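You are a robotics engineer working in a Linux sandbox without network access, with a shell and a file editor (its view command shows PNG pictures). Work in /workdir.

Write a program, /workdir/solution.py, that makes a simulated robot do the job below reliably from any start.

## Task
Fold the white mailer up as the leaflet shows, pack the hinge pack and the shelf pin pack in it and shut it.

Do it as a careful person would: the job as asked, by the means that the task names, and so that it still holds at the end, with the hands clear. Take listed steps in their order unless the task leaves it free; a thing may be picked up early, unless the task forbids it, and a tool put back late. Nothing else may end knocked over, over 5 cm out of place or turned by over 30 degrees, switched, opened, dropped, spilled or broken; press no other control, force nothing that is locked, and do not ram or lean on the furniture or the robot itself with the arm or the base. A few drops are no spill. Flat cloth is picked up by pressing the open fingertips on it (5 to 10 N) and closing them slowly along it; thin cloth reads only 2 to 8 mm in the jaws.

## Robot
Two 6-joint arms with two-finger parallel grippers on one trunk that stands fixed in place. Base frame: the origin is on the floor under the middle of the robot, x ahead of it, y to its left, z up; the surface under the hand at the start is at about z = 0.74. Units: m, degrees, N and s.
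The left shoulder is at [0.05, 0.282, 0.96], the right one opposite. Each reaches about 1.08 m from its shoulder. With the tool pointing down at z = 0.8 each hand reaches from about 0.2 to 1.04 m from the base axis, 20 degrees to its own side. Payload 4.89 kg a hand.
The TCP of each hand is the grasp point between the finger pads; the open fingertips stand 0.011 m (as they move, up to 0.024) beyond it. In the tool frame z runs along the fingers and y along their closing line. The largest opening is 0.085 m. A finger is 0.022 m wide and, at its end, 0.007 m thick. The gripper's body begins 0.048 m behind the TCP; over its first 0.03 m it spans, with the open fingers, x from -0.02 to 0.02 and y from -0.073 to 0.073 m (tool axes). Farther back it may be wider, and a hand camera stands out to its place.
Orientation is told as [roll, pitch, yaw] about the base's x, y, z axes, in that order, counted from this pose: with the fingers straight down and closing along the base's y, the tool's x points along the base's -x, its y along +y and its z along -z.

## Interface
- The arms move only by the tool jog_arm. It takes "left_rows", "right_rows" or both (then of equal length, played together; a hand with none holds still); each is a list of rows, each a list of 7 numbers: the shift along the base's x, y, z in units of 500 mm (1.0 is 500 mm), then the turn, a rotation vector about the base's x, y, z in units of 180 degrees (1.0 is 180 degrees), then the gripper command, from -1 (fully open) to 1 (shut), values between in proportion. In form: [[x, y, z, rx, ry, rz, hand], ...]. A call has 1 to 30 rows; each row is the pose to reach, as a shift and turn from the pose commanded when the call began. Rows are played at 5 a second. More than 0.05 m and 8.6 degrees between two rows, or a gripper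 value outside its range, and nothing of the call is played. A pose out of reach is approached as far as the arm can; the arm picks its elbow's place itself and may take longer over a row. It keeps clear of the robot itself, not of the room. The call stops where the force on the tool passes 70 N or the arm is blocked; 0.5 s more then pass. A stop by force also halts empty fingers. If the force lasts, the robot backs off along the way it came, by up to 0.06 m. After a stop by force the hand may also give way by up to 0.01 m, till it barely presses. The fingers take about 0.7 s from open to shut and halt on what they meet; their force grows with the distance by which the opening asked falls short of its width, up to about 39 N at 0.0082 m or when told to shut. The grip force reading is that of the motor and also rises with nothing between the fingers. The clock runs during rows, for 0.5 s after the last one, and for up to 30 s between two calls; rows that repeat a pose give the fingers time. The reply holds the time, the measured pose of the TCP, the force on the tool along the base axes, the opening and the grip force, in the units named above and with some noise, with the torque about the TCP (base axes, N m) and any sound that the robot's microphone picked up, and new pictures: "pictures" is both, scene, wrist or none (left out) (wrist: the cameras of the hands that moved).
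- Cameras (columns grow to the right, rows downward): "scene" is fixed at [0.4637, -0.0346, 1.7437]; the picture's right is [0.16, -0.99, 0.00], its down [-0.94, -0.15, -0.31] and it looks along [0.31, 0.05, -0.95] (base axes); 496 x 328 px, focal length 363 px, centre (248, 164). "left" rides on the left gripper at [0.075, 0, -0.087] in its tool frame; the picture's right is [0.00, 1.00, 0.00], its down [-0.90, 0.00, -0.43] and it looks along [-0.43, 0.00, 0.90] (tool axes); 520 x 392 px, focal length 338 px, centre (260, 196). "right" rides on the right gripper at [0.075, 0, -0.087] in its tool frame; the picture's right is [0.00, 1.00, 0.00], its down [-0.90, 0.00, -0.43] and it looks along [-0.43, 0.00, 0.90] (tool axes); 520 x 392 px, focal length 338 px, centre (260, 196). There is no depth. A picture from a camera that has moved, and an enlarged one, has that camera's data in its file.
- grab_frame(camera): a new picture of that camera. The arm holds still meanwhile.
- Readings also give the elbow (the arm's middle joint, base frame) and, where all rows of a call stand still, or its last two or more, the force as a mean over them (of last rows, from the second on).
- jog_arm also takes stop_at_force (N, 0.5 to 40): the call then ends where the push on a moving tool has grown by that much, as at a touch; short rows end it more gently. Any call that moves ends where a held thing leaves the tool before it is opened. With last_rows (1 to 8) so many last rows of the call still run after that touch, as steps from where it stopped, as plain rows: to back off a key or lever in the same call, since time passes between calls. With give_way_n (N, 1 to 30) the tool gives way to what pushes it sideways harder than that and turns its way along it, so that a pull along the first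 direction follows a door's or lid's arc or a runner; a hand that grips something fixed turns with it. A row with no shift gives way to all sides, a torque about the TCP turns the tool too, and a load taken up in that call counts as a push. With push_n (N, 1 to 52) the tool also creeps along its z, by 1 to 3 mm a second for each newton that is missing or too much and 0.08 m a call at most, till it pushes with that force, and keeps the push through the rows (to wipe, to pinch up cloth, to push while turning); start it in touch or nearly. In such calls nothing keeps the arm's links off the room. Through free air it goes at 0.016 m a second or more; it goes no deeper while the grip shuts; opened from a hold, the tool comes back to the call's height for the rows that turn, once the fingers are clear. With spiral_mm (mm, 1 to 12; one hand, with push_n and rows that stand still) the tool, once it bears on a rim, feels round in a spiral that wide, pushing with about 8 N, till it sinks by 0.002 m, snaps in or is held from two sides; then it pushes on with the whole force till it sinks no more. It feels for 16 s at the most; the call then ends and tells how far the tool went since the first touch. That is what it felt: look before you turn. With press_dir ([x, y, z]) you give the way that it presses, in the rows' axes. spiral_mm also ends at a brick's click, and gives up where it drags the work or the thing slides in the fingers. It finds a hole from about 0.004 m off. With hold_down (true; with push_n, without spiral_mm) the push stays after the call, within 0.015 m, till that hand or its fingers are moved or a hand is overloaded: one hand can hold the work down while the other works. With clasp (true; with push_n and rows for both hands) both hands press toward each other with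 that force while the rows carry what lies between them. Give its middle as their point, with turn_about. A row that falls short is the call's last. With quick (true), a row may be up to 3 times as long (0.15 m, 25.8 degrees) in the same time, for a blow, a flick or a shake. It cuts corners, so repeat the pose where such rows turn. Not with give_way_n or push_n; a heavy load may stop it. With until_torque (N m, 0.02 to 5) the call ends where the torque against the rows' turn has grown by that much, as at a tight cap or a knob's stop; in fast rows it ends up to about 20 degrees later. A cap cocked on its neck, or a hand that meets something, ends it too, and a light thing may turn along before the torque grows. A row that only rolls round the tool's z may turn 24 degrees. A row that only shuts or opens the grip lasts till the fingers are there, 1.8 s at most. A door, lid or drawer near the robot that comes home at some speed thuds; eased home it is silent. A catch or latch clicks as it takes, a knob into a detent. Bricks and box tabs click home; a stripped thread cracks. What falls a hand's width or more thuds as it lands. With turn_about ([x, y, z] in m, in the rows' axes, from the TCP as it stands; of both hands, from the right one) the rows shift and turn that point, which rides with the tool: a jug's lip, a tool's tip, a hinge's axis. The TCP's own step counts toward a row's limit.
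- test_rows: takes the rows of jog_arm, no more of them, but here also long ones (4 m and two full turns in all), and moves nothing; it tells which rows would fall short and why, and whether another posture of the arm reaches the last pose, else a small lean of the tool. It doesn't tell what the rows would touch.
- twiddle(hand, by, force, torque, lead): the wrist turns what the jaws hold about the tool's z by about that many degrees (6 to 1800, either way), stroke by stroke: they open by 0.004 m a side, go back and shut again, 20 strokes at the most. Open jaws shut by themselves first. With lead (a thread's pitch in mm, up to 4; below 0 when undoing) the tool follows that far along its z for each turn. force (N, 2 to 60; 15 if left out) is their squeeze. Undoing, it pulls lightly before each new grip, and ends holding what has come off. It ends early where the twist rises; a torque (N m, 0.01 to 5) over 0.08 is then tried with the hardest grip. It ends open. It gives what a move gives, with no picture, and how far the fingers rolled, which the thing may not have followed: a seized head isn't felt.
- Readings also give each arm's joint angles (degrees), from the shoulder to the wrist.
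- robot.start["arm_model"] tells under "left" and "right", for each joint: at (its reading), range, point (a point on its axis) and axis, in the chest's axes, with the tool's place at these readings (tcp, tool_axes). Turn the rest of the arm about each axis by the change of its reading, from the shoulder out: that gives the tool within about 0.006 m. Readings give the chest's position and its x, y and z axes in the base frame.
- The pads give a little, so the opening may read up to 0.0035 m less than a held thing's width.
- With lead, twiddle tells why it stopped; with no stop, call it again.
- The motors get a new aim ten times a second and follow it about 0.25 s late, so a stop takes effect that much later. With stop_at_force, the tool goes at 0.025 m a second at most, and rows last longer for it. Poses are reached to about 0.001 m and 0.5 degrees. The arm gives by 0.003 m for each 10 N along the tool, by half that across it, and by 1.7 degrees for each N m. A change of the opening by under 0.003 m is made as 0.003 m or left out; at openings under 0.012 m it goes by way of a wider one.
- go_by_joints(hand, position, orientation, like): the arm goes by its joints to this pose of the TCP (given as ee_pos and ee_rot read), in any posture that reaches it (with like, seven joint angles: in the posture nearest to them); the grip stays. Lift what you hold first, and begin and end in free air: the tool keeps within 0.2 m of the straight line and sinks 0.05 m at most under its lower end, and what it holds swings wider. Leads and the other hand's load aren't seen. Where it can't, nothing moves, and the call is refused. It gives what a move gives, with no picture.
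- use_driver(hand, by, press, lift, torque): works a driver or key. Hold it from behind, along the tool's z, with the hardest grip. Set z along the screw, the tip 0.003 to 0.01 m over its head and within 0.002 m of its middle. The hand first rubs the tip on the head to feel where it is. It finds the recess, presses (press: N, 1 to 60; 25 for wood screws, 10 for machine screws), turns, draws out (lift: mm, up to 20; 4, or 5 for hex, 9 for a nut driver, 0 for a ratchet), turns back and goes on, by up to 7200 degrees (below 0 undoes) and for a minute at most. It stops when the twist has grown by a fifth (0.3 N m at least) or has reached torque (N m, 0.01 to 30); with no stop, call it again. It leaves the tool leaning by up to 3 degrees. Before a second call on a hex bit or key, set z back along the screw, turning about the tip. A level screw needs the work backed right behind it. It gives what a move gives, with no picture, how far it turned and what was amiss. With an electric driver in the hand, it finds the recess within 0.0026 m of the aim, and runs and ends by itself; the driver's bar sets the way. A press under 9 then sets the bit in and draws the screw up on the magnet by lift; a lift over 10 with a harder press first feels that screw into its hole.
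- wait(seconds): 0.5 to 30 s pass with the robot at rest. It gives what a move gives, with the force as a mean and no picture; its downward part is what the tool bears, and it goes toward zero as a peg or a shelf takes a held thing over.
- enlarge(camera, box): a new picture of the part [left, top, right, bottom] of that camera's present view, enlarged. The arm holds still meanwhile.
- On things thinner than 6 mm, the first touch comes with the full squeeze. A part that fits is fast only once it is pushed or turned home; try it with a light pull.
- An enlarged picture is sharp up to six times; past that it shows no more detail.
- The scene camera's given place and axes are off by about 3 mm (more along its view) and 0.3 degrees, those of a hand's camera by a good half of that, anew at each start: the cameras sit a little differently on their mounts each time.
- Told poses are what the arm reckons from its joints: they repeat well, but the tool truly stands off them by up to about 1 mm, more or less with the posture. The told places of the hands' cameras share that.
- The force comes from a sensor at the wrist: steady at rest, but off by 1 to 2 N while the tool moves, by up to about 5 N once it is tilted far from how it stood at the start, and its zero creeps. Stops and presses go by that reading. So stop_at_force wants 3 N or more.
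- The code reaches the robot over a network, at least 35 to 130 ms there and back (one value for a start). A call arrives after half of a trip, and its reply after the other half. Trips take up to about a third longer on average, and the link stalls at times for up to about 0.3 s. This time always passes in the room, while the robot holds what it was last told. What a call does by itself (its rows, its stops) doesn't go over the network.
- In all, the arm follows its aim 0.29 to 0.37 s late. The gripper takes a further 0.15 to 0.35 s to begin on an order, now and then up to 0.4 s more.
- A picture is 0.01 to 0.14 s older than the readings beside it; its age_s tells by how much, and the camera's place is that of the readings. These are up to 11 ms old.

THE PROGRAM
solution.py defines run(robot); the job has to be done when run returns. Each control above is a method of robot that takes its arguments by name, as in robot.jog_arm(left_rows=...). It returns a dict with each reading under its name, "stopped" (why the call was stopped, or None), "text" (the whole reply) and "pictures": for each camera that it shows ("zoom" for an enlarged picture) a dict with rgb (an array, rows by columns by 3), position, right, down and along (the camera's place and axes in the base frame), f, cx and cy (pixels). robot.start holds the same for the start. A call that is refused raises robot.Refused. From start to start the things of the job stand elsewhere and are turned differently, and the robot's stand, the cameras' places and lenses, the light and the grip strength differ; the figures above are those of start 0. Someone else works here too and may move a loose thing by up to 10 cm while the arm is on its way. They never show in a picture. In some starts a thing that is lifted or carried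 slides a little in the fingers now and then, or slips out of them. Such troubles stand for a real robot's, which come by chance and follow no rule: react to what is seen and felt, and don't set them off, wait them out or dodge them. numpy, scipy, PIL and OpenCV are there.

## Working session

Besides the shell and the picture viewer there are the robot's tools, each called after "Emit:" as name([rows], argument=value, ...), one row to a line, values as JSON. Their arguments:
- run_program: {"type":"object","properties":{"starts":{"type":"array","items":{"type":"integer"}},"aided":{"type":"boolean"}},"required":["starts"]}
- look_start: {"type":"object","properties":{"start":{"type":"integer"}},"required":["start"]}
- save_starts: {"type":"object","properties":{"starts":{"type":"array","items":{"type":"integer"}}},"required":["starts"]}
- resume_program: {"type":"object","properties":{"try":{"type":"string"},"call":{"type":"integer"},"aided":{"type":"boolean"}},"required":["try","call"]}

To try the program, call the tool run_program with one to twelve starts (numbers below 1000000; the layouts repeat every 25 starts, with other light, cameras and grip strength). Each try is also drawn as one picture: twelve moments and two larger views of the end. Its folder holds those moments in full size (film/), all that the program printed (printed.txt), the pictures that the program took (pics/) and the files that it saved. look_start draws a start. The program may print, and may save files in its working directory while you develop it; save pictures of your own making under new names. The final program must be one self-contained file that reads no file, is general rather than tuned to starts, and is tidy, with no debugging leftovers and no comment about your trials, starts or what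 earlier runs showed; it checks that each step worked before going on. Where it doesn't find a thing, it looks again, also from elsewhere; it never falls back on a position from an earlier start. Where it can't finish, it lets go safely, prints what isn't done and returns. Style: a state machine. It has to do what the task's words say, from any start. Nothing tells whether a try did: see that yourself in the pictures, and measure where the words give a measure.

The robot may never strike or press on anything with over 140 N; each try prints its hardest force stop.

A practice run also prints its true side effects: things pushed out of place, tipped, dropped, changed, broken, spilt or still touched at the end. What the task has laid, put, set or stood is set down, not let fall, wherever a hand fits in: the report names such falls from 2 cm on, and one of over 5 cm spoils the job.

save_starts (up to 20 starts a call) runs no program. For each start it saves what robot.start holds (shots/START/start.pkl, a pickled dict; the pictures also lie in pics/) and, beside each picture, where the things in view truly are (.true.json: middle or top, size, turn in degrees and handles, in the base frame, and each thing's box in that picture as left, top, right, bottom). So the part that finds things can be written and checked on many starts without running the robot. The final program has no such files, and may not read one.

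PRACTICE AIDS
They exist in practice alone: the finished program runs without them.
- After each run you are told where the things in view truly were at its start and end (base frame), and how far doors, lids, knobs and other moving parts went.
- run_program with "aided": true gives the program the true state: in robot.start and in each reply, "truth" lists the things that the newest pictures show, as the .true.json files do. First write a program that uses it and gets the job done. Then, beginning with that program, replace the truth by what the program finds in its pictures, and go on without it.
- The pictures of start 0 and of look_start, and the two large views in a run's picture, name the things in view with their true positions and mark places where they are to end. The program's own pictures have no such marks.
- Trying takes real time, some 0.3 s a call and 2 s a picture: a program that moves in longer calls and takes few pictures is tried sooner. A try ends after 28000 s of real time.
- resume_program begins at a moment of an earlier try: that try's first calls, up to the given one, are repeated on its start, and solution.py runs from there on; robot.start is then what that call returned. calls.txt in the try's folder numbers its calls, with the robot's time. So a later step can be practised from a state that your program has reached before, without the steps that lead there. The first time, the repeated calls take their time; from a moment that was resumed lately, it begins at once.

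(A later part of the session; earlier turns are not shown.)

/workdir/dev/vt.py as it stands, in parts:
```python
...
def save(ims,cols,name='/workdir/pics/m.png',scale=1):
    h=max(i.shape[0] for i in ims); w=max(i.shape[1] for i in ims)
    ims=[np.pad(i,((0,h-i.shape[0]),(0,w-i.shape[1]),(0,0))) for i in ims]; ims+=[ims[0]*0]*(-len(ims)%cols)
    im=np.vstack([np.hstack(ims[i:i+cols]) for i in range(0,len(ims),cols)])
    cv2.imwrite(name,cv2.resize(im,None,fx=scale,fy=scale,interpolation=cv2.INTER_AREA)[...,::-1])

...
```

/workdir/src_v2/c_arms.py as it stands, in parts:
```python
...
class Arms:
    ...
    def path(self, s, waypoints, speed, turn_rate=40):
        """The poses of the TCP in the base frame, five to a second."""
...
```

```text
The mailer is folded, packed and shut.

start 1021: the program ran to its end; ended at 589 s after 281 calls; force stops 0; side effects: none; picture: runs/071_start1021/film.png
truly, at the start (base frame, m): white mailer middle [0.736, 0.048, 0.741], turned 134.0 degrees; hinge pack middle [0.749, 0.268, 0.749], turned -119.0 degrees; white mailer inside top [0.733, 0.045, 0.743], turned 134.0 degrees; shelf pin pack middle [0.658, -0.264, 0.749], turned 22.0 degrees; white mailer right inner wall middle [0.609, 0.181, 0.741], turned to 0.0 degrees (shut 90.0, open 0.0); white mailer tuck flap middle [0.572, -0.109, 0.741], turned to -0.0 degrees (shut 90.0, open 0.0); white mailer right wall top middle [0.629, 0.16, 0.741], turned to -0.0 degrees (shut 90.0, open 0.0); white mailer left lid wing middle [0.698, -0.136, 0.741], turned to 0.0 degrees (shut 90.0, open 0.0); white mailer right outer wall middle [0.649, 0.138, 0.741], turned to -0.0 degrees (shut 90.0, open 0.0); white mailer right front ear middle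 [0.71, 0.186, 0.741], turned to -0.0 degrees (shut 90.0, open 0.0); white mailer lid middle [0.625, -0.059, 0.741], turned to -0.0 degrees (shut 90.0, open 0.0); white mailer right back ear middle [0.599, 0.08, 0.741], turned to 0.0 degrees (shut 90.0, open 0.0); white mailer left back ear middle [0.762, -0.09, 0.741], turned to 0.0 degrees (shut 90.0, open 0.0); white mailer right lid wing middle [0.551, 0.017, 0.741], turned to 0.0 degrees (shut 90.0, open 0.0); white mailer back wall middle [0.68, -0.006, 0.741], turned to -0.0 degrees (shut 90.0, open 0.0); white mailer front wall middle [0.792, 0.102, 0.741], turned to 0.0 degrees (shut 90.0, open 0.0)
truly, at the end (base frame, m): white mailer middle [0.593, 0.0, 0.741], turned -91.0 degrees; white mailer right wall top middle [0.592, -0.095, 0.794], turned to 91.9 degrees (shut 90.0, open 0.0); white mailer lid middle [0.593, 0.0, 0.792], turned to 91.3 degrees (shut 90.0, open 0.0); white mailer right lid wing middle [0.592, -0.086, 0.773], turned to 92.4 degrees (shut 90.0, open 0.0); white mailer right inner wall middle [0.592, -0.092, 0.769], turned to 87.3 degrees (shut 90.0, open 0.0); white mailer right outer wall middle [0.592, -0.099, 0.768], turned to 89.5 degrees (shut 90.0, open 0.0); white mailer left wall top middle [0.595, 0.095, 0.794], turned to 92.4 degrees (shut 90.0, open 0.0); white mailer front wall middle [0.541, 0.0, 0.768], turned to 89.1 degrees (shut 90.0, open 0.0); white mailer tuck flap middle [0.544, 0.0, 0.767], turned to 88.2 degrees (shut 90.0, open 0.0); white mailer left front ear middle [0.565, 0.095, 0.767], turned to 89.4 degrees (shut 90.0, open 0.0); white mailer back wall middle [0.644, -0.001, 0.768], turned to 91.4 degrees (shut 90.0, open 0.0); white mailer left lid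 wing middle [0.595, 0.084, 0.773], turned to 96.8 degrees (shut 90.0, open 0.0); white mailer left inner wall middle [0.594, 0.091, 0.769], turned to 86.8 degrees (shut 90.0, open 0.0); white mailer left outer wall middle [0.595, 0.098, 0.768], turned to 89.5 degrees (shut 90.0, open 0.0)
truly, parts that move: white mailer right inner wall turns from 90 (shut) to 0 (open) degrees: 0 at the start, 0 to 109.5 on the way, 87.3 at the end; white mailer tuck flap turns from 90 (shut) to 0 (open) degrees: -0 at the start, -3.7 to 118.2 on the way, 88.2 at the end; white mailer right wall top turns from 90 (shut) to 0 (open) degrees: -0 at the start, -0 to 98.7 on the way, 91.9 at the end; white mailer left lid wing turns from 90 (shut) to 0 (open) degrees: 0 at the start, 0 to 165.8 on the way, 96.8 at the end; white mailer right outer wall turns from 90 (shut) to 0 (open) degrees: -0 at the start, -0 to 90.5 on the way, 89.5 at the end; white mailer right front ear turns from 90 (shut) to 0 (open) degrees: -0 at the start, -36.3 to 162.1 on the way, 89.4 at the end; white mailer lid turns from 90 (shut) to 0 (open) degrees: -0 at the start, -29.2 to 91.3 on the way, 91.3 at the end; white mailer right back ear turns from 90 (shut) to 0 (open) degrees: 0 at the start, -5.9 to 161.1 on the way, 89.4 at the end
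In "make_room", the shelf pin pack is no longer where it was.
The mailer is folded, packed and shut.

start 1022: the program ran to its end; ended at 541 s after 270 calls; force stops 0; side effects: none; picture: runs/071_start1022/film.png
truly, at the start (base frame, m): white mailer middle [0.695, 0.056, 0.741], turned -125.0 degrees; hinge pack middle [0.874, 0.194, 0.749], turned -83.0 degrees; white mailer inside top [0.698, 0.053, 0.743], turned -125.0 degrees; shelf pin pack middle [0.823, -0.276, 0.749], turned -94.0 degrees; white mailer left front ear middle [0.699, 0.196, 0.741], turned to -0.0 degrees (shut 90.0, open 0.0); white mailer left wall top middle [0.783, 0.183, 0.741], turned to -0.0 degrees (shut 90.0, open 0.0); white mailer left outer wall middle [0.766, 0.158, 0.741], turned to -0.0 degrees (shut 90.0, open 0.0); white mailer left inner wall middle [0.8, 0.207, 0.741], turned to 0.0 degrees (shut 90.0, open 0.0); white mailer right inner wall middle [0.59, -0.095, 0.741], turned to 0.0 degrees (shut 90.0, open 0.0); white mailer front wall middle [0.631, 0.1, 0.741], turned to 0.0 degrees (shut 90.0, open 0.0); white mailer right wall top middle [0.607, -0.072, 0.741], turned to 0.0 degrees (shut 90.0, open 0.0); white mailer right outer wall middle [0.624, -0.047, 0.741], turned to -0.0 degrees (shut 90.0, open 0.0); white mailer left back ear middle [0.825, 0.108, 0.741], turned to 0.0 degrees (shut 90.0, open 0.0); white mailer right back ear middle [0.691, -0.084, 0.741], turned to 0.0 degrees (shut 90.0, open 0.0); white mailer right front ear middle [0.565, 0.003, 0.741], turned to -0.0 degrees (shut 90.0, open 0.0); white mailer back wall middle [0.759, 0.011, 0.741], turned to -0.0 degrees (shut 90.0, open 0.0)
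truly, at the end (base frame, m): white mailer middle [0.646, 0.001, 0.741], turned -93.0 degrees; hinge pack middle [0.651, 0.03, 0.752], turned -4.0 degrees; white mailer right wall top middle [0.64, -0.094, 0.794], turned to 91.6 degrees (shut 90.0, open 0.0); white mailer lid middle [0.646, 0.001, 0.792], turned to 91.3 degrees (shut 90.0, open 0.0); white mailer right lid wing middle [0.641, -0.084, 0.773], turned to 94.5 degrees (shut 90.0, open 0.0); white mailer right inner wall middle [0.64, -0.09, 0.769], turned to 87.6 degrees (shut 90.0, open 0.0); white mailer right outer wall middle [0.64, -0.097, 0.768], turned to 89.5 degrees (shut 90.0, open 0.0); white mailer left wall top middle [0.651, 0.096, 0.794], turned to 93.2 degrees (shut 90.0, open 0.0); white mailer front wall middle [0.594, 0.004, 0.768], turned to 89.1 degrees (shut 90.0, open 0.0); white mailer tuck flap middle [0.597, 0.004, 0.767], turned to 88.2 degrees (shut 90.0, open 0.0); white mailer left front ear middle [0.621, 0.098, 0.767], turned to 89.4 degrees (shut 90.0, open 0.0); white mailer back wall middle [0.696, -0.002, 0.768], turned to 91.3 degrees (shut 90.0, open 0.0); white mailer left lid wing middle [0.651, 0.086, 0.773], turned to 96.2 degrees (shut 90.0, open 0.0); white mailer left inner wall middle [0.651, 0.093, 0.768], turned to 86.0 degrees (shut 90.0, open 0.0); white mailer left outer wall middle [0.651, 0.1, 0.768], turned to 89.5 degrees (shut 90.0, open 0.0)
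truly, parts that move: white mailer left front ear turns from 90 (shut) to 0 (open) degrees: -0 at the start, -38.3 to 164.8 on the way, 89.4 at the end; white mailer left wall top turns from 90 (shut) to 0 (open) degrees: -0 at the start, -0 to 98.5 on the way, 93.2 at the end; white mailer left outer wall turns from 90 (shut) to 0 (open) degrees: -0 at the start, -0 to 90.5 on the way, 89.5 at the end; white mailer left inner wall turns from 90 (shut) to 0 (open) degrees: 0 at the start, 0 to 108.8 on the way, 86 at the end; white mailer right inner wall turns from 90 (shut) to 0 (open) degrees: 0 at the start, 0 to 109.4 on the way, 87.6 at the end; white mailer front wall turns from 90 (shut) to 0 (open) degrees: 0 at the start, -2.4 to 149.3 on the way, 89.1 at the end; white mailer right wall top turns from 90 (shut) to 0 (open) degrees: 0 at the start, 0 to 99 on the way, 91.6 at the end; white mailer right outer wall turns from 90 (shut) to 0 (open) degrees: -0 at the start, -0 to 90.5 on the way, 89.5 at the end
In "make_room", the hinge pack is no longer where it was.
The mailer is folded, packed and shut.

start 1023: the program ran to its end; ended at 613 s after 300 calls; force stops 0; side effects: none; picture: runs/071_start1023/film.png
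truly, at the start (base frame, m): white mailer middle [0.776, 0.095, 0.741], turned 30.0 degrees; hinge pack middle [0.676, 0.38, 0.749], turned 6.0 degrees; white mailer inside top [0.774, 0.099, 0.743], turned 30.0 degrees; shelf pin pack middle [0.766, -0.103, 0.749], turned -104.0 degrees; white mailer left front ear middle [0.712, -0.029, 0.741], turned to -0.0 degrees (shut 90.0, open 0.0); white mailer left inner wall middle [0.616, 0.005, 0.741], turned to -0.0 degrees (shut 90.0, open 0.0); white mailer left lid wing middle [0.607, 0.178, 0.741], turned to 0.0 degrees (shut 90.0, open 0.0); white mailer tuck flap middle [0.664, 0.293, 0.741], turned to -0.0 degrees (shut 90.0, open 0.0); white mailer left wall top middle [0.641, 0.019, 0.741], turned to -0.0 degrees (shut 90.0, open 0.0); white mailer left outer wall middle [0.667, 0.034, 0.741], turned to -0.0 degrees (shut 90.0, open 0.0); white mailer lid middle [0.7, 0.23, 0.741], turned to -0.0 degrees (shut 90.0, open 0.0); white mailer left back ear middle [0.636, 0.104, 0.741], turned to 0.0 degrees (shut 90.0, open 0.0); white mailer back wall middle [0.737, 0.163, 0.741], turned to -0.0 degrees (shut 90.0, open 0.0); white mailer front wall middle [0.814, 0.028, 0.741], turned to 0.0 degrees (shut 90.0, open 0.0); white mailer right lid wing middle [0.791, 0.283, 0.741], turned to 0.0 degrees (shut 90.0, open 0.0); white mailer right back ear middle [0.84, 0.22, 0.741], turned to 0.0 degrees (shut 90.0, open 0.0)
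truly, at the end (base frame, m): white mailer middle [0.699, -0.015, 0.741], turned -94.0 degrees; hinge pack middle [0.703, 0.012, 0.752], turned -4.0 degrees; white mailer right wall top middle [0.692, -0.11, 0.794], turned to 91.2 degrees (shut 90.0, open 0.0); white mailer lid middle [0.7, -0.015, 0.792], turned to 91.3 degrees (shut 90.0, open 0.0); white mailer right lid wing middle [0.693, -0.1, 0.773], turned to 95.2 degrees (shut 90.0, open 0.0); white mailer right inner wall middle [0.692, -0.107, 0.769], turned to 88.0 degrees (shut 90.0, open 0.0); white mailer right outer wall middle [0.692, -0.114, 0.768], turned to 89.5 degrees (shut 90.0, open 0.0); white mailer left wall top middle [0.706, 0.08, 0.794], turned to 92.9 degrees (shut 90.0, open 0.0); white mailer front wall middle [0.647, -0.011, 0.768], turned to 89.1 degrees (shut 90.0, open 0.0); white mailer tuck flap middle [0.65, -0.012, 0.767], turned to 88.2 degrees (shut 90.0, open 0.0); white mailer left front ear middle [0.677, 0.082, 0.767], turned to 89.4 degrees (shut 90.0, open 0.0); white mailer back wall middle [0.75, -0.019, 0.768], turned to 91.4 degrees (shut 90.0, open 0.0); white mailer left lid wing middle [0.706, 0.07, 0.773], turned to 94.3 degrees (shut 90.0, open 0.0); white mailer left inner wall middle [0.706, 0.076, 0.768], turned to 86.3 degrees (shut 90.0, open 0.0); white mailer left outer wall middle [0.707, 0.083, 0.768], turned to 89.5 degrees (shut 90.0, open 0.0)
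truly, parts that move: white mailer left front ear turns from 90 (shut) to 0 (open) degrees: -0 at the start, -38.5 to 166.4 on the way, 89.4 at the end; white mailer left inner wall turns from 90 (shut) to 0 (open) degrees: -0 at the start, -0 to 109.3 on the way, 86.3 at the end; white mailer left lid wing turns from 90 (shut) to 0 (open) degrees: 0 at the start, 0 to 161.3 on the way, 94.3 at the end; white mailer tuck flap turns from 90 (shut) to 0 (open) degrees: -0 at the start, -5 to 117.2 on the way, 88.2 at the end; white mailer left wall top turns from 90 (shut) to 0 (open) degrees: -0 at the start, -0 to 98.4 on the way, 92.9 at the end; white mailer left outer wall turns from 90 (shut) to 0 (open) degrees: -0 at the start, -0 to 90.5 on the way, 89.5 at the end; white mailer lid turns from 90 (shut) to 0 (open) degrees: -0 at the start, -29 to 91.3 on the way, 91.3 at the end; white mailer left back ear turns from 90 (shut) to 0 (open) degrees: 0 at the start, -6.4 to 160.3 on the way, 89.4 at the end
In "make_room", the hinge pack is not between the fingers.
The mailer is folded, packed and shut.

start 1024: the program ran to its end; ended at 581 s after 270 calls; force stops 0; side effects: none; picture: runs/071_start1024/film.png
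truly, at the start (base frame, m): white mailer middle [0.68, 0.054, 0.741], turned 164.0 degrees; hinge pack middle [0.68, 0.289, 0.749], turned 98.0 degrees; white mailer inside top [0.679, 0.051, 0.743], turned 164.0 degrees; shelf pin pack middle [0.642, -0.316, 0.749], turned 135.0 degrees; white mailer front wall middle [0.701, 0.129, 0.741], turned to 0.0 degrees (shut 90.0, open 0.0); white mailer right front ear middle [0.589, 0.161, 0.741], turned to -0.0 degrees (shut 90.0, open 0.0); white mailer tuck flap middle [0.616, -0.164, 0.741], turned to -0.0 degrees (shut 90.0, open 0.0); white mailer right lid wing middle [0.535, -0.065, 0.741], turned to 0.0 degrees (shut 90.0, open 0.0); white mailer lid middle [0.637, -0.094, 0.741], turned to -0.0 degrees (shut 90.0, open 0.0); white mailer right outer wall middle [0.56, 0.089, 0.741], turned to -0.0 degrees (shut 90.0, open 0.0); white mailer left front ear middle [0.814, 0.095, 0.741], turned to -0.0 degrees (shut 90.0, open 0.0); white mailer right wall top middle [0.531, 0.098, 0.741], turned to -0.0 degrees (shut 90.0, open 0.0); white mailer right inner wall middle [0.503, 0.106, 0.741], turned to -0.0 degrees (shut 90.0, open 0.0); white mailer right back ear middle [0.546, 0.014, 0.741], turned to 0.0 degrees (shut 90.0, open 0.0); white mailer back wall middle [0.658, -0.021, 0.741], turned to -0.0 degrees (shut 90.0, open 0.0); white mailer left lid wing middle [0.738, -0.124, 0.741], turned to 0.0 degrees (shut 90.0, open 0.0)
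truly, at the end (base frame, m): white mailer middle [0.592, 0.001, 0.741], turned -92.0 degrees; white mailer right wall top middle [0.589, -0.094, 0.794], turned to 92.2 degrees (shut 90.0, open 0.0); white mailer lid middle [0.592, 0.001, 0.792], turned to 91.3 degrees (shut 90.0, open 0.0); white mailer right lid wing middle [0.59, -0.084, 0.773], turned to 95.9 degrees (shut 90.0, open 0.0); white mailer right inner wall middle [0.589, -0.09, 0.769], turned to 87.0 degrees (shut 90.0, open 0.0); white mailer right outer wall middle [0.589, -0.097, 0.768], turned to 89.5 degrees (shut 90.0, open 0.0); white mailer left wall top middle [0.595, 0.096, 0.794], turned to 93.4 degrees (shut 90.0, open 0.0); white mailer front wall middle [0.54, 0.003, 0.768], turned to 89.2 degrees (shut 90.0, open 0.0); white mailer tuck flap middle [0.543, 0.003, 0.767], turned to 88.2 degrees (shut 90.0, open 0.0); white mailer left front ear middle [0.566, 0.097, 0.767], turned to 89.4 degrees (shut 90.0, open 0.0); white mailer back wall middle [0.643, 0.0, 0.768], turned to 91.3 degrees (shut 90.0, open 0.0); white mailer left lid wing middle [0.595, 0.086, 0.773], turned to 95.5 degrees (shut 90.0, open 0.0); white mailer left inner wall middle [0.595, 0.093, 0.768], turned to 85.8 degrees (shut 90.0, open 0.0); white mailer left outer wall middle [0.595, 0.1, 0.768], turned to 89.5 degrees (shut 90.0, open 0.0)
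truly, parts that move: white mailer front wall turns from 90 (shut) to 0 (open) degrees: 0 at the start, -2.2 to 148.3 on the way, 89.2 at the end; white mailer right front ear turns from 90 (shut) to 0 (open) degrees: -0 at the start, -33.9 to 163.8 on the way, 89.4 at the end; white mailer tuck flap turns from 90 (shut) to 0 (open) degrees: -0 at the start, -4.5 to 119.6 on the way, 88.2 at the end; white mailer right lid wing turns from 90 (shut) to 0 (open) degrees: 0 at the start, 0 to 164 on the way, 95.9 at the end; white mailer lid turns from 90 (shut) to 0 (open) degrees: -0 at the start, -28.9 to 91.3 on the way, 91.3 at the end; white mailer right outer wall turns from 90 (shut) to 0 (open) degrees: -0 at the start, -0 to 90.5 on the way, 89.5 at the end; white mailer left front ear turns from 90 (shut) to 0 (open) degrees: -0 at the start, -33.9 to 161.8 on the way, 89.4 at the end; white mailer right wall top turns from 90 (shut) to 0 (open) degrees: -0 at the start, -0 to 99 on the way, 92.2 at the end
In "pack", the shelf pin pack is no longer where it was.
The mailer is folded, packed and shut.

start 1025: the program ran to its end; ended at 572 s after 266 calls; force stops 0; side effects: none; picture: runs/071_start1025/film.png
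truly, at the start (base frame, m): white mailer middle [0.789, 0.016, 0.741], turned -127.0 degrees; hinge pack middle [0.84, 0.315, 0.749], turned 48.0 degrees; white mailer inside top [0.792, 0.014, 0.743], turned -127.0 degrees; shelf pin pack middle [0.735, -0.278, 0.749], turned -173.0 degrees; white mailer right inner wall middle [0.678, -0.131, 0.741], turned to 0.0 degrees (shut 90.0, open 0.0); white mailer right wall top middle [0.696, -0.108, 0.741], turned to -0.0 degrees (shut 90.0, open 0.0); white mailer right back ear middle [0.78, -0.123, 0.741], turned to 0.0 degrees (shut 90.0, open 0.0); white mailer right lid wing middle [0.849, -0.162, 0.741], turned to 0.0 degrees (shut 90.0, open 0.0); white mailer right outer wall middle [0.714, -0.084, 0.741], turned to -0.0 degrees (shut 90.0, open 0.0); white mailer right front ear middle [0.657, -0.031, 0.741], turned to -0.0 degrees (shut 90.0, open 0.0); white mailer lid middle [0.912, -0.076, 0.741], turned to -0.0 degrees (shut 90.0, open 0.0); white mailer back wall middle [0.851, -0.031, 0.741], turned to -0.0 degrees (shut 90.0, open 0.0); white mailer tuck flap middle [0.97, -0.12, 0.741], turned to -0.0 degrees (shut 90.0, open 0.0)
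truly, at the end (base frame, m): white mailer middle [0.692, 0.001, 0.741], turned -91.0 degrees; white mailer right wall top middle [0.69, -0.094, 0.794], turned to 91.9 degrees (shut 90.0, open 0.0); white mailer lid middle [0.692, 0.001, 0.792], turned to 91.3 degrees (shut 90.0, open 0.0); white mailer right lid wing middle [0.691, -0.084, 0.773], turned to 96.8 degrees (shut 90.0, open 0.0); white mailer right inner wall middle [0.69, -0.09, 0.769], turned to 87.3 degrees (shut 90.0, open 0.0); white mailer right outer wall middle [0.69, -0.098, 0.768], turned to 89.5 degrees (shut 90.0, open 0.0); white mailer left wall top middle [0.694, 0.096, 0.794], turned to 93.1 degrees (shut 90.0, open 0.0); white mailer front wall middle [0.64, 0.002, 0.768], turned to 89.2 degrees (shut 90.0, open 0.0); white mailer tuck flap middle [0.643, 0.002, 0.767], turned to 88.2 degrees (shut 90.0, open 0.0); white mailer left front ear middle [0.665, 0.097, 0.767], turned to 89.4 degrees (shut 90.0, open 0.0); white mailer back wall middle [0.743, 0.0, 0.768], turned to 91.3 degrees (shut 90.0, open 0.0); white mailer left lid wing middle [0.694, 0.086, 0.773], turned to 96.4 degrees (shut 90.0, open 0.0); white mailer left inner wall middle [0.694, 0.092, 0.768], turned to 86.1 degrees (shut 90.0, open 0.0); white mailer left outer wall middle [0.694, 0.1, 0.768], turned to 89.5 degrees (shut 90.0, open 0.0)
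truly, parts that move: white mailer right inner wall turns from 90 (shut) to 0 (open) degrees: 0 at the start, 0 to 109.6 on the way, 87.3 at the end; white mailer right wall top turns from 90 (shut) to 0 (open) degrees: -0 at the start, -0 to 98.2 on the way, 91.9 at the end; white mailer right back ear turns from 90 (shut) to 0 (open) degrees: 0 at the start, -6.8 to 158.9 on the way, 89.4 at the end; white mailer right lid wing turns from 90 (shut) to 0 (open) degrees: 0 at the start, 0 to 165.5 on the way, 96.8 at the end; white mailer right outer wall turns from 90 (shut) to 0 (open) degrees: -0 at the start, -0 to 90.5 on the way, 89.5 at the end; white mailer right front ear turns from 90 (shut) to 0 (open) degrees: -0 at the start, -32.3 to 164.9 on the way, 89.4 at the end; white mailer lid turns from 90 (shut) to 0 (open) degrees: -0 at the start, -30.3 to 91.4 on the way, 91.3 at the end; white mailer back wall turns from 90 (shut) to 0 (open) degrees: -0 at the start, -0 to 138 on the way, 91.3 at the end
In "make_room", the hinge pack is no longer where it was.
The mailer is folded, packed and shut.

start 1026: the program ran to its end; ended at 520 s after 248 calls; force stops 0; side effects: none; picture: runs/071_start1026/film.png
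truly, at the start (base frame, m): white mailer middle [0.667, 0.011, 0.741], turned -76.0 degrees; hinge pack middle [0.775, 0.277, 0.749], turned -5.0 degrees; white mailer inside top [0.671, 0.012, 0.743], turned -76.0 degrees; shelf pin pack middle [0.895, -0.24, 0.749], turned 44.0 degrees; white mailer right front ear middle [0.621, -0.121, 0.741], turned to -0.0 degrees (shut 90.0, open 0.0); white mailer right inner wall middle [0.711, -0.167, 0.741], turned to 0.0 degrees (shut 90.0, open 0.0); white mailer right wall top middle [0.704, -0.139, 0.741], turned to -0.0 degrees (shut 90.0, open 0.0); white mailer right outer wall middle [0.697, -0.11, 0.741], turned to -0.0 degrees (shut 90.0, open 0.0); white mailer front wall middle [0.592, -0.007, 0.741], turned to 0.0 degrees (shut 90.0, open 0.0); white mailer left inner wall middle [0.624, 0.19, 0.741], turned to 0.0 degrees (shut 90.0, open 0.0); white mailer right back ear middle [0.77, -0.085, 0.741], turned to 0.0 degrees (shut 90.0, open 0.0); white mailer left wall top middle [0.631, 0.162, 0.741], turned to -0.0 degrees (shut 90.0, open 0.0); white mailer left outer wall middle [0.638, 0.133, 0.741], turned to -0.0 degrees (shut 90.0, open 0.0); white mailer left front ear middle [0.565, 0.107, 0.741], turned to -0.0 degrees (shut 90.0, open 0.0); white mailer left back ear middle [0.714, 0.143, 0.741], turned to 0.0 degrees (shut 90.0, open 0.0); white mailer back wall middle [0.743, 0.03, 0.741], turned to -0.0 degrees (shut 90.0, open 0.0)
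truly, at the end (base frame, m): white mailer middle [0.643, -0.004, 0.741], turned -91.0 degrees; shelf pin pack middle [0.645, -0.032, 0.752], turned -2.0 degrees; white mailer right wall top middle [0.641, -0.099, 0.794], turned to 90.8 degrees (shut 90.0, open 0.0); white mailer lid middle [0.644, -0.004, 0.792], turned to 91.4 degrees (shut 90.0, open 0.0); white mailer right lid wing middle [0.642, -0.089, 0.773], turned to 97.4 degrees (shut 90.0, open 0.0); white mailer right inner wall middle [0.641, -0.095, 0.769], turned to 88.4 degrees (shut 90.0, open 0.0); white mailer right outer wall middle [0.641, -0.103, 0.768], turned to 89.5 degrees (shut 90.0, open 0.0); white mailer left wall top middle [0.645, 0.091, 0.794], turned to 92.2 degrees (shut 90.0, open 0.0); white mailer front wall middle [0.591, -0.003, 0.768], turned to 89.2 degrees (shut 90.0, open 0.0); white mailer tuck flap middle [0.594, -0.003, 0.767], turned to 88.1 degrees (shut 90.0, open 0.0); white mailer left front ear middle [0.616, 0.092, 0.767], turned to 89.4 degrees (shut 90.0, open 0.0); white mailer back wall middle [0.694, -0.005, 0.768], turned to 91.3 degrees (shut 90.0, open 0.0); white mailer left lid wing middle [0.646, 0.081, 0.773], turned to 95.3 degrees (shut 90.0, open 0.0); white mailer left inner wall middle [0.645, 0.087, 0.769], turned to 87.1 degrees (shut 90.0, open 0.0); white mailer left outer wall middle [0.646, 0.095, 0.768], turned to 89.5 degrees (shut 90.0, open 0.0)
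truly, parts that move: white mailer right front ear turns from 90 (shut) to 0 (open) degrees: -0 at the start, -34.2 to 164.5 on the way, 89.4 at the end; white mailer right inner wall turns from 90 (shut) to 0 (open) degrees: 0 at the start, 0 to 110 on the way, 88.4 at the end; white mailer right wall top turns from 90 (shut) to 0 (open) degrees: -0 at the start, -0 to 98.6 on the way, 90.8 at the end; white mailer right outer wall turns from 90 (shut) to 0 (open) degrees: -0 at the start, -0 to 90.5 on the way, 89.5 at the end; white mailer front wall turns from 90 (shut) to 0 (open) degrees: 0 at the start, -2.3 to 148.3 on the way, 89.2 at the end; white mailer left inner wall turns from 90 (shut) to 0 (open) degrees: 0 at the start, 0 to 109.4 on the way, 87.1 at the end; white mailer right back ear turns from 90 (shut) to 0 (open) degrees: 0 at the start, -6.3 to 159.8 on the way, 89.4 at the end; white mailer left wall top turns from 90 (shut) to 0 (open) degrees: -0 at the start, -0 to 99.2 on the way, 92.2 at the end
The mailer is folded, packed and shut.

start 1027: the program ran to its end; ended at 547 s after 256 calls; force stops 0; side effects: none; picture: runs/071_start1027/film.png
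truly, at the start (base frame, m): white mailer middle [0.772, -0.094, 0.741], turned -150.0 degrees; hinge pack middle [0.934, 0.307, 0.749], turned -57.0 degrees; white mailer inside top [0.774, -0.097, 0.743], turned -150.0 degrees; shelf pin pack middle [0.672, -0.311, 0.749], turned 5.0 degrees; white mailer right inner wall middle [0.612, -0.185, 0.741], turned to -0.0 degrees (shut 90.0, open 0.0); white mailer right wall top middle [0.637, -0.171, 0.741], turned to -0.0 degrees (shut 90.0, open 0.0); white mailer right outer wall middle [0.663, -0.156, 0.741], turned to -0.0 degrees (shut 90.0, open 0.0); white mailer right back ear middle [0.708, -0.218, 0.741], turned to 0.0 degrees (shut 90.0, open 0.0); white mailer right front ear middle [0.632, -0.085, 0.741], turned to -0.0 degrees (shut 90.0, open 0.0); white mailer right lid wing middle [0.756, -0.281, 0.741], turned to 0.0 degrees (shut 90.0, open 0.0); white mailer front wall middle [0.733, -0.026, 0.741], turned to 0.0 degrees (shut 90.0, open 0.0); white mailer left front ear middle [0.835, 0.031, 0.741], turned to -0.0 degrees (shut 90.0, open 0.0); white mailer back wall middle [0.81, -0.162, 0.741], turned to -0.0 degrees (shut 90.0, open 0.0); white mailer left outer wall middle [0.88, -0.032, 0.741], turned to -0.0 degrees (shut 90.0, open 0.0); white mailer lid middle [0.848, -0.228, 0.741], turned to -0.0 degrees (shut 90.0, open 0.0); white mailer left wall top middle [0.906, -0.017, 0.741], turned to -0.0 degrees (shut 90.0, open 0.0)
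truly, at the end (base frame, m): white mailer middle [0.696, -0.014, 0.741], turned -94.0 degrees; hinge pack middle [0.702, 0.017, 0.752], turned -4.0 degrees; white mailer right wall top middle [0.69, -0.109, 0.794], turned to 92.0 degrees (shut 90.0, open 0.0); white mailer lid middle [0.697, -0.014, 0.792], turned to 91.3 degrees (shut 90.0, open 0.0); white mailer right lid wing middle [0.691, -0.098, 0.773], turned to 95.8 degrees (shut 90.0, open 0.0); white mailer right inner wall middle [0.69, -0.105, 0.769], turned to 87.2 degrees (shut 90.0, open 0.0); white mailer right outer wall middle [0.69, -0.112, 0.768], turned to 89.5 degrees (shut 90.0, open 0.0); white mailer left wall top middle [0.703, 0.081, 0.794], turned to 92.9 degrees (shut 90.0, open 0.0); white mailer front wall middle [0.644, -0.01, 0.768], turned to 89.1 degrees (shut 90.0, open 0.0); white mailer tuck flap middle [0.647, -0.01, 0.767], turned to 88.2 degrees (shut 90.0, open 0.0); white mailer left front ear middle [0.673, 0.083, 0.767], turned to 89.4 degrees (shut 90.0, open 0.0); white mailer back wall middle [0.747, -0.017, 0.768], turned to 91.4 degrees (shut 90.0, open 0.0); white mailer left lid wing middle [0.703, 0.072, 0.773], turned to 94.1 degrees (shut 90.0, open 0.0); white mailer left inner wall middle [0.702, 0.078, 0.768], turned to 86.3 degrees (shut 90.0, open 0.0); white mailer left outer wall middle [0.703, 0.085, 0.768], turned to 89.5 degrees (shut 90.0, open 0.0)
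truly, parts that move: white mailer right inner wall turns from 90 (shut) to 0 (open) degrees: -0 at the start, -0 to 109.4 on the way, 87.2 at the end; white mailer right wall top turns from 90 (shut) to 0 (open) degrees: -0 at the start, -0 to 98.8 on the way, 92 at the end; white mailer right outer wall turns from 90 (shut) to 0 (open) degrees: -0 at the start, -0 to 90.5 on the way, 89.5 at the end; white mailer right back ear turns from 90 (shut) to 0 (open) degrees: 0 at the start, -6.5 to 161.1 on the way, 89.4 at the end; white mailer right front ear turns from 90 (shut) to 0 (open) degrees: -0 at the start, -31.3 to 164 on the way, 89.4 at the end; white mailer right lid wing turns from 90 (shut) to 0 (open) degrees: 0 at the start, 0 to 164.7 on the way, 95.8 at the end; white mailer front wall turns from 90 (shut) to 0 (open) degrees: 0 at the start, -2.3 to 147.7 on the way, 89.1 at the end; white mailer left front ear turns from 90 (shut) to 0 (open) degrees: -0 at the start, -31.3 to 163.5 on the way, 89.4 at the end
The mailer is folded, packed and shut.
```

```bash
cd /workdir && ls runs/071_start1020 runs/071_start1020/film; ls runs/071_start1020/pics | grep png | tr '\n' ' '; tail -5 runs/071_start1020/calls.txt | cut -c1-200; cat mont.py
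```

```text
runs/071_start1020:
calls.txt
film
film.png
pics
printed.txt
solution.py

runs/071_start1020/film:
00_0s.png
01_21s.png
02_49s.png
03_75s.png
04_103s.png
05_133s.png
06_182s.png
07_233s.png
08_293s.png
09_365s.png
10_480s.png
11_579s.png
000_left.png 000_right.png 000_scene.png 002_scene.png 004_left.png 005_right.png 010_left.png 012_left.png 024_left.png 028_right.png 031_right.png 043_right.png 045_left.png 046_right.png 054_left.png 055_right.png 063_left.png 064_right.png 072_left.png 073_right.png 081_left.png 082_right.png 089_left.png 090_right.png 098_left.png 099_right.png 101_left.png 102_right.png 118_left.png 119_right.png 131_left.png 132_right.png 151_left.png 152_right.png 170_left.png 171_right.png 212_left.png 213_right.png 218_left.png 220_left.png 233_left.png 234_right.png 240_right.png 242_right.png 255_left.png 256_right.png 268_left.png 269_right.png 281_left.png 282_right.png 297_left.png 298_right.png 311_left.png 312_right.png 263 567.7 s jog_arm
264 574.1 s jog_arm
265 578.3 s jog_arm
266 578.5 s grab_frame
267 578.6 s grab_frame
import sys,glob
from PIL import Image, ImageDraw
# usage: mont.py out cols scale files...
out,cols,sc=sys.argv[1],int(sys.argv[2]),float(sys.argv[3]); fs=sys.argv[4:]
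ims=[Image.open(f).convert('RGB') for f in fs]
W=int(max(i.size[0] for i in ims)*sc); H=int(max(i.size[1] for i in ims)*sc)
M=Image.new('RGB',(W*cols,H*((len(ims)+cols-1)//cols)))
for k,(im,f) in enumerate(zip(ims,fs)):
    im=im.resize((int(im.size[0]*sc),int(im.size[1]*sc)),Image.LANCZOS); d=ImageDraw.Draw(im); d.rectangle((0,0,100,11),fill=0); d.text((1,0),f.split('/')[-1][:-4],fill=(255,255,0))
    M.paste(im,((k%cols)*W,(k//cols)*H))
M.save(out)
```

View /workdir/runs/071_start1020/film.png

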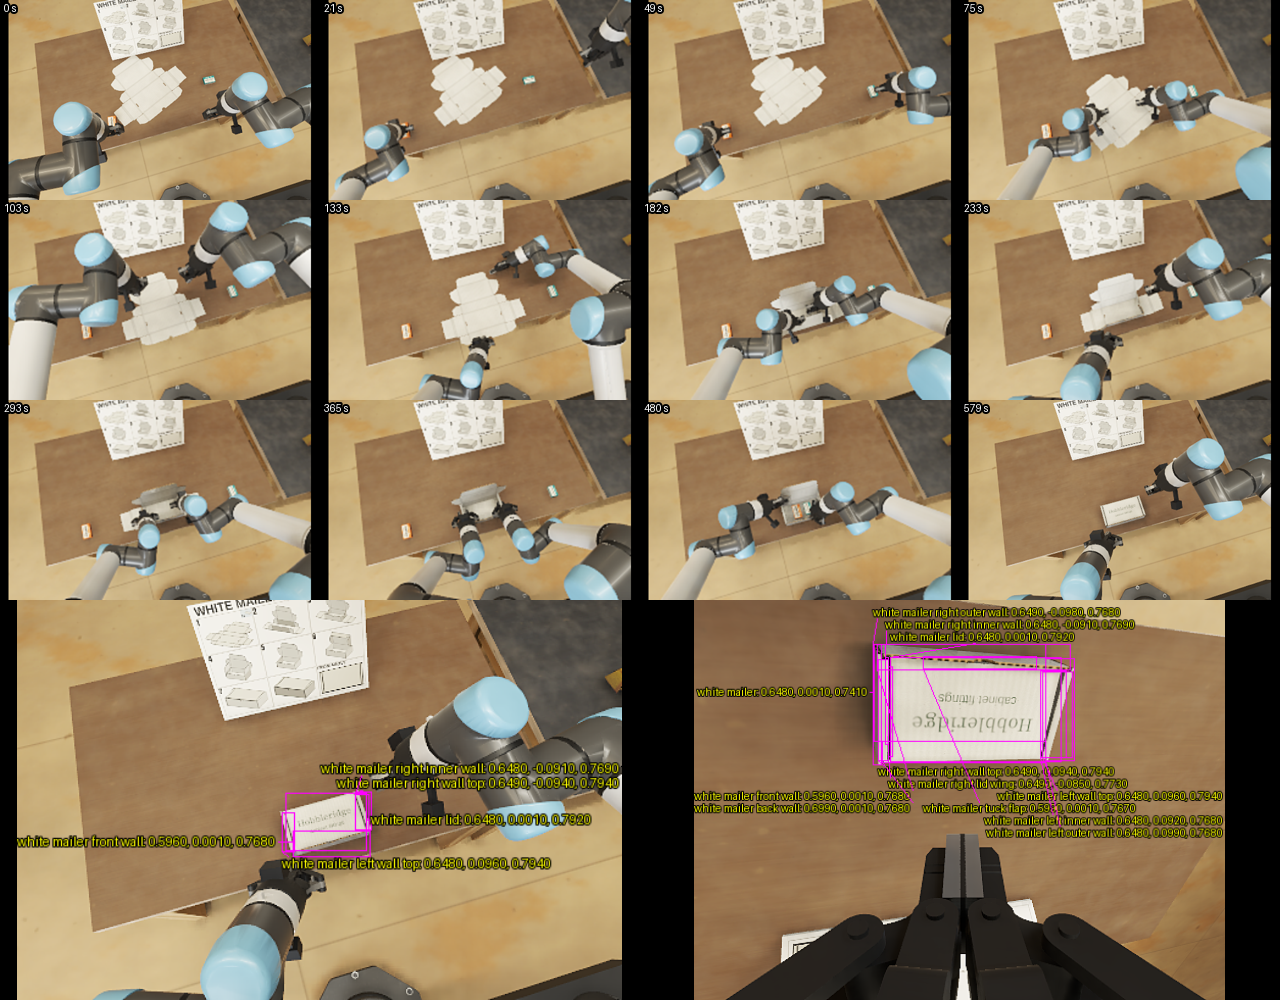

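```bash
cd /workdir && cat > endm.py <<'E'
import sys,glob,os
from PIL import Image, ImageDraw
# for each try: the look with both packs in (before the flaps), the look before shutting, and the last look
ds=[d for p in sys.argv[1:] for d in sorted(glob.glob(f'/workdir/runs/{p}_start*'))]
box=(130,20,400,260); w,h=box[2]-box[0],box[3]-box[1]; cols=2
M=Image.new('RGB',(w*3*cols,h*((len(ds)+cols-1)//cols)))
for k,d in enumerate(ds):
    fs=sorted(glob.glob(d+'/pics/*_right.png'))
    for j,f in enumerate((fs[-5],fs[-2],fs[-1])):
        im=Image.open(f).convert('RGB').crop(box); dr=ImageDraw.Draw(im); dr.rectangle((0,0,90,11),fill=0); dr.text((1,0),d.split('start')[-1]+' '+os.path.basename(f)[:3],fill=(255,255,0))
        M.paste(im,(((k%cols)*3+j)*w,(k//cols)*h))
M.save('/workdir/pics/end.png')
E
python3 endm.py 071
```

```text
(no output)
```

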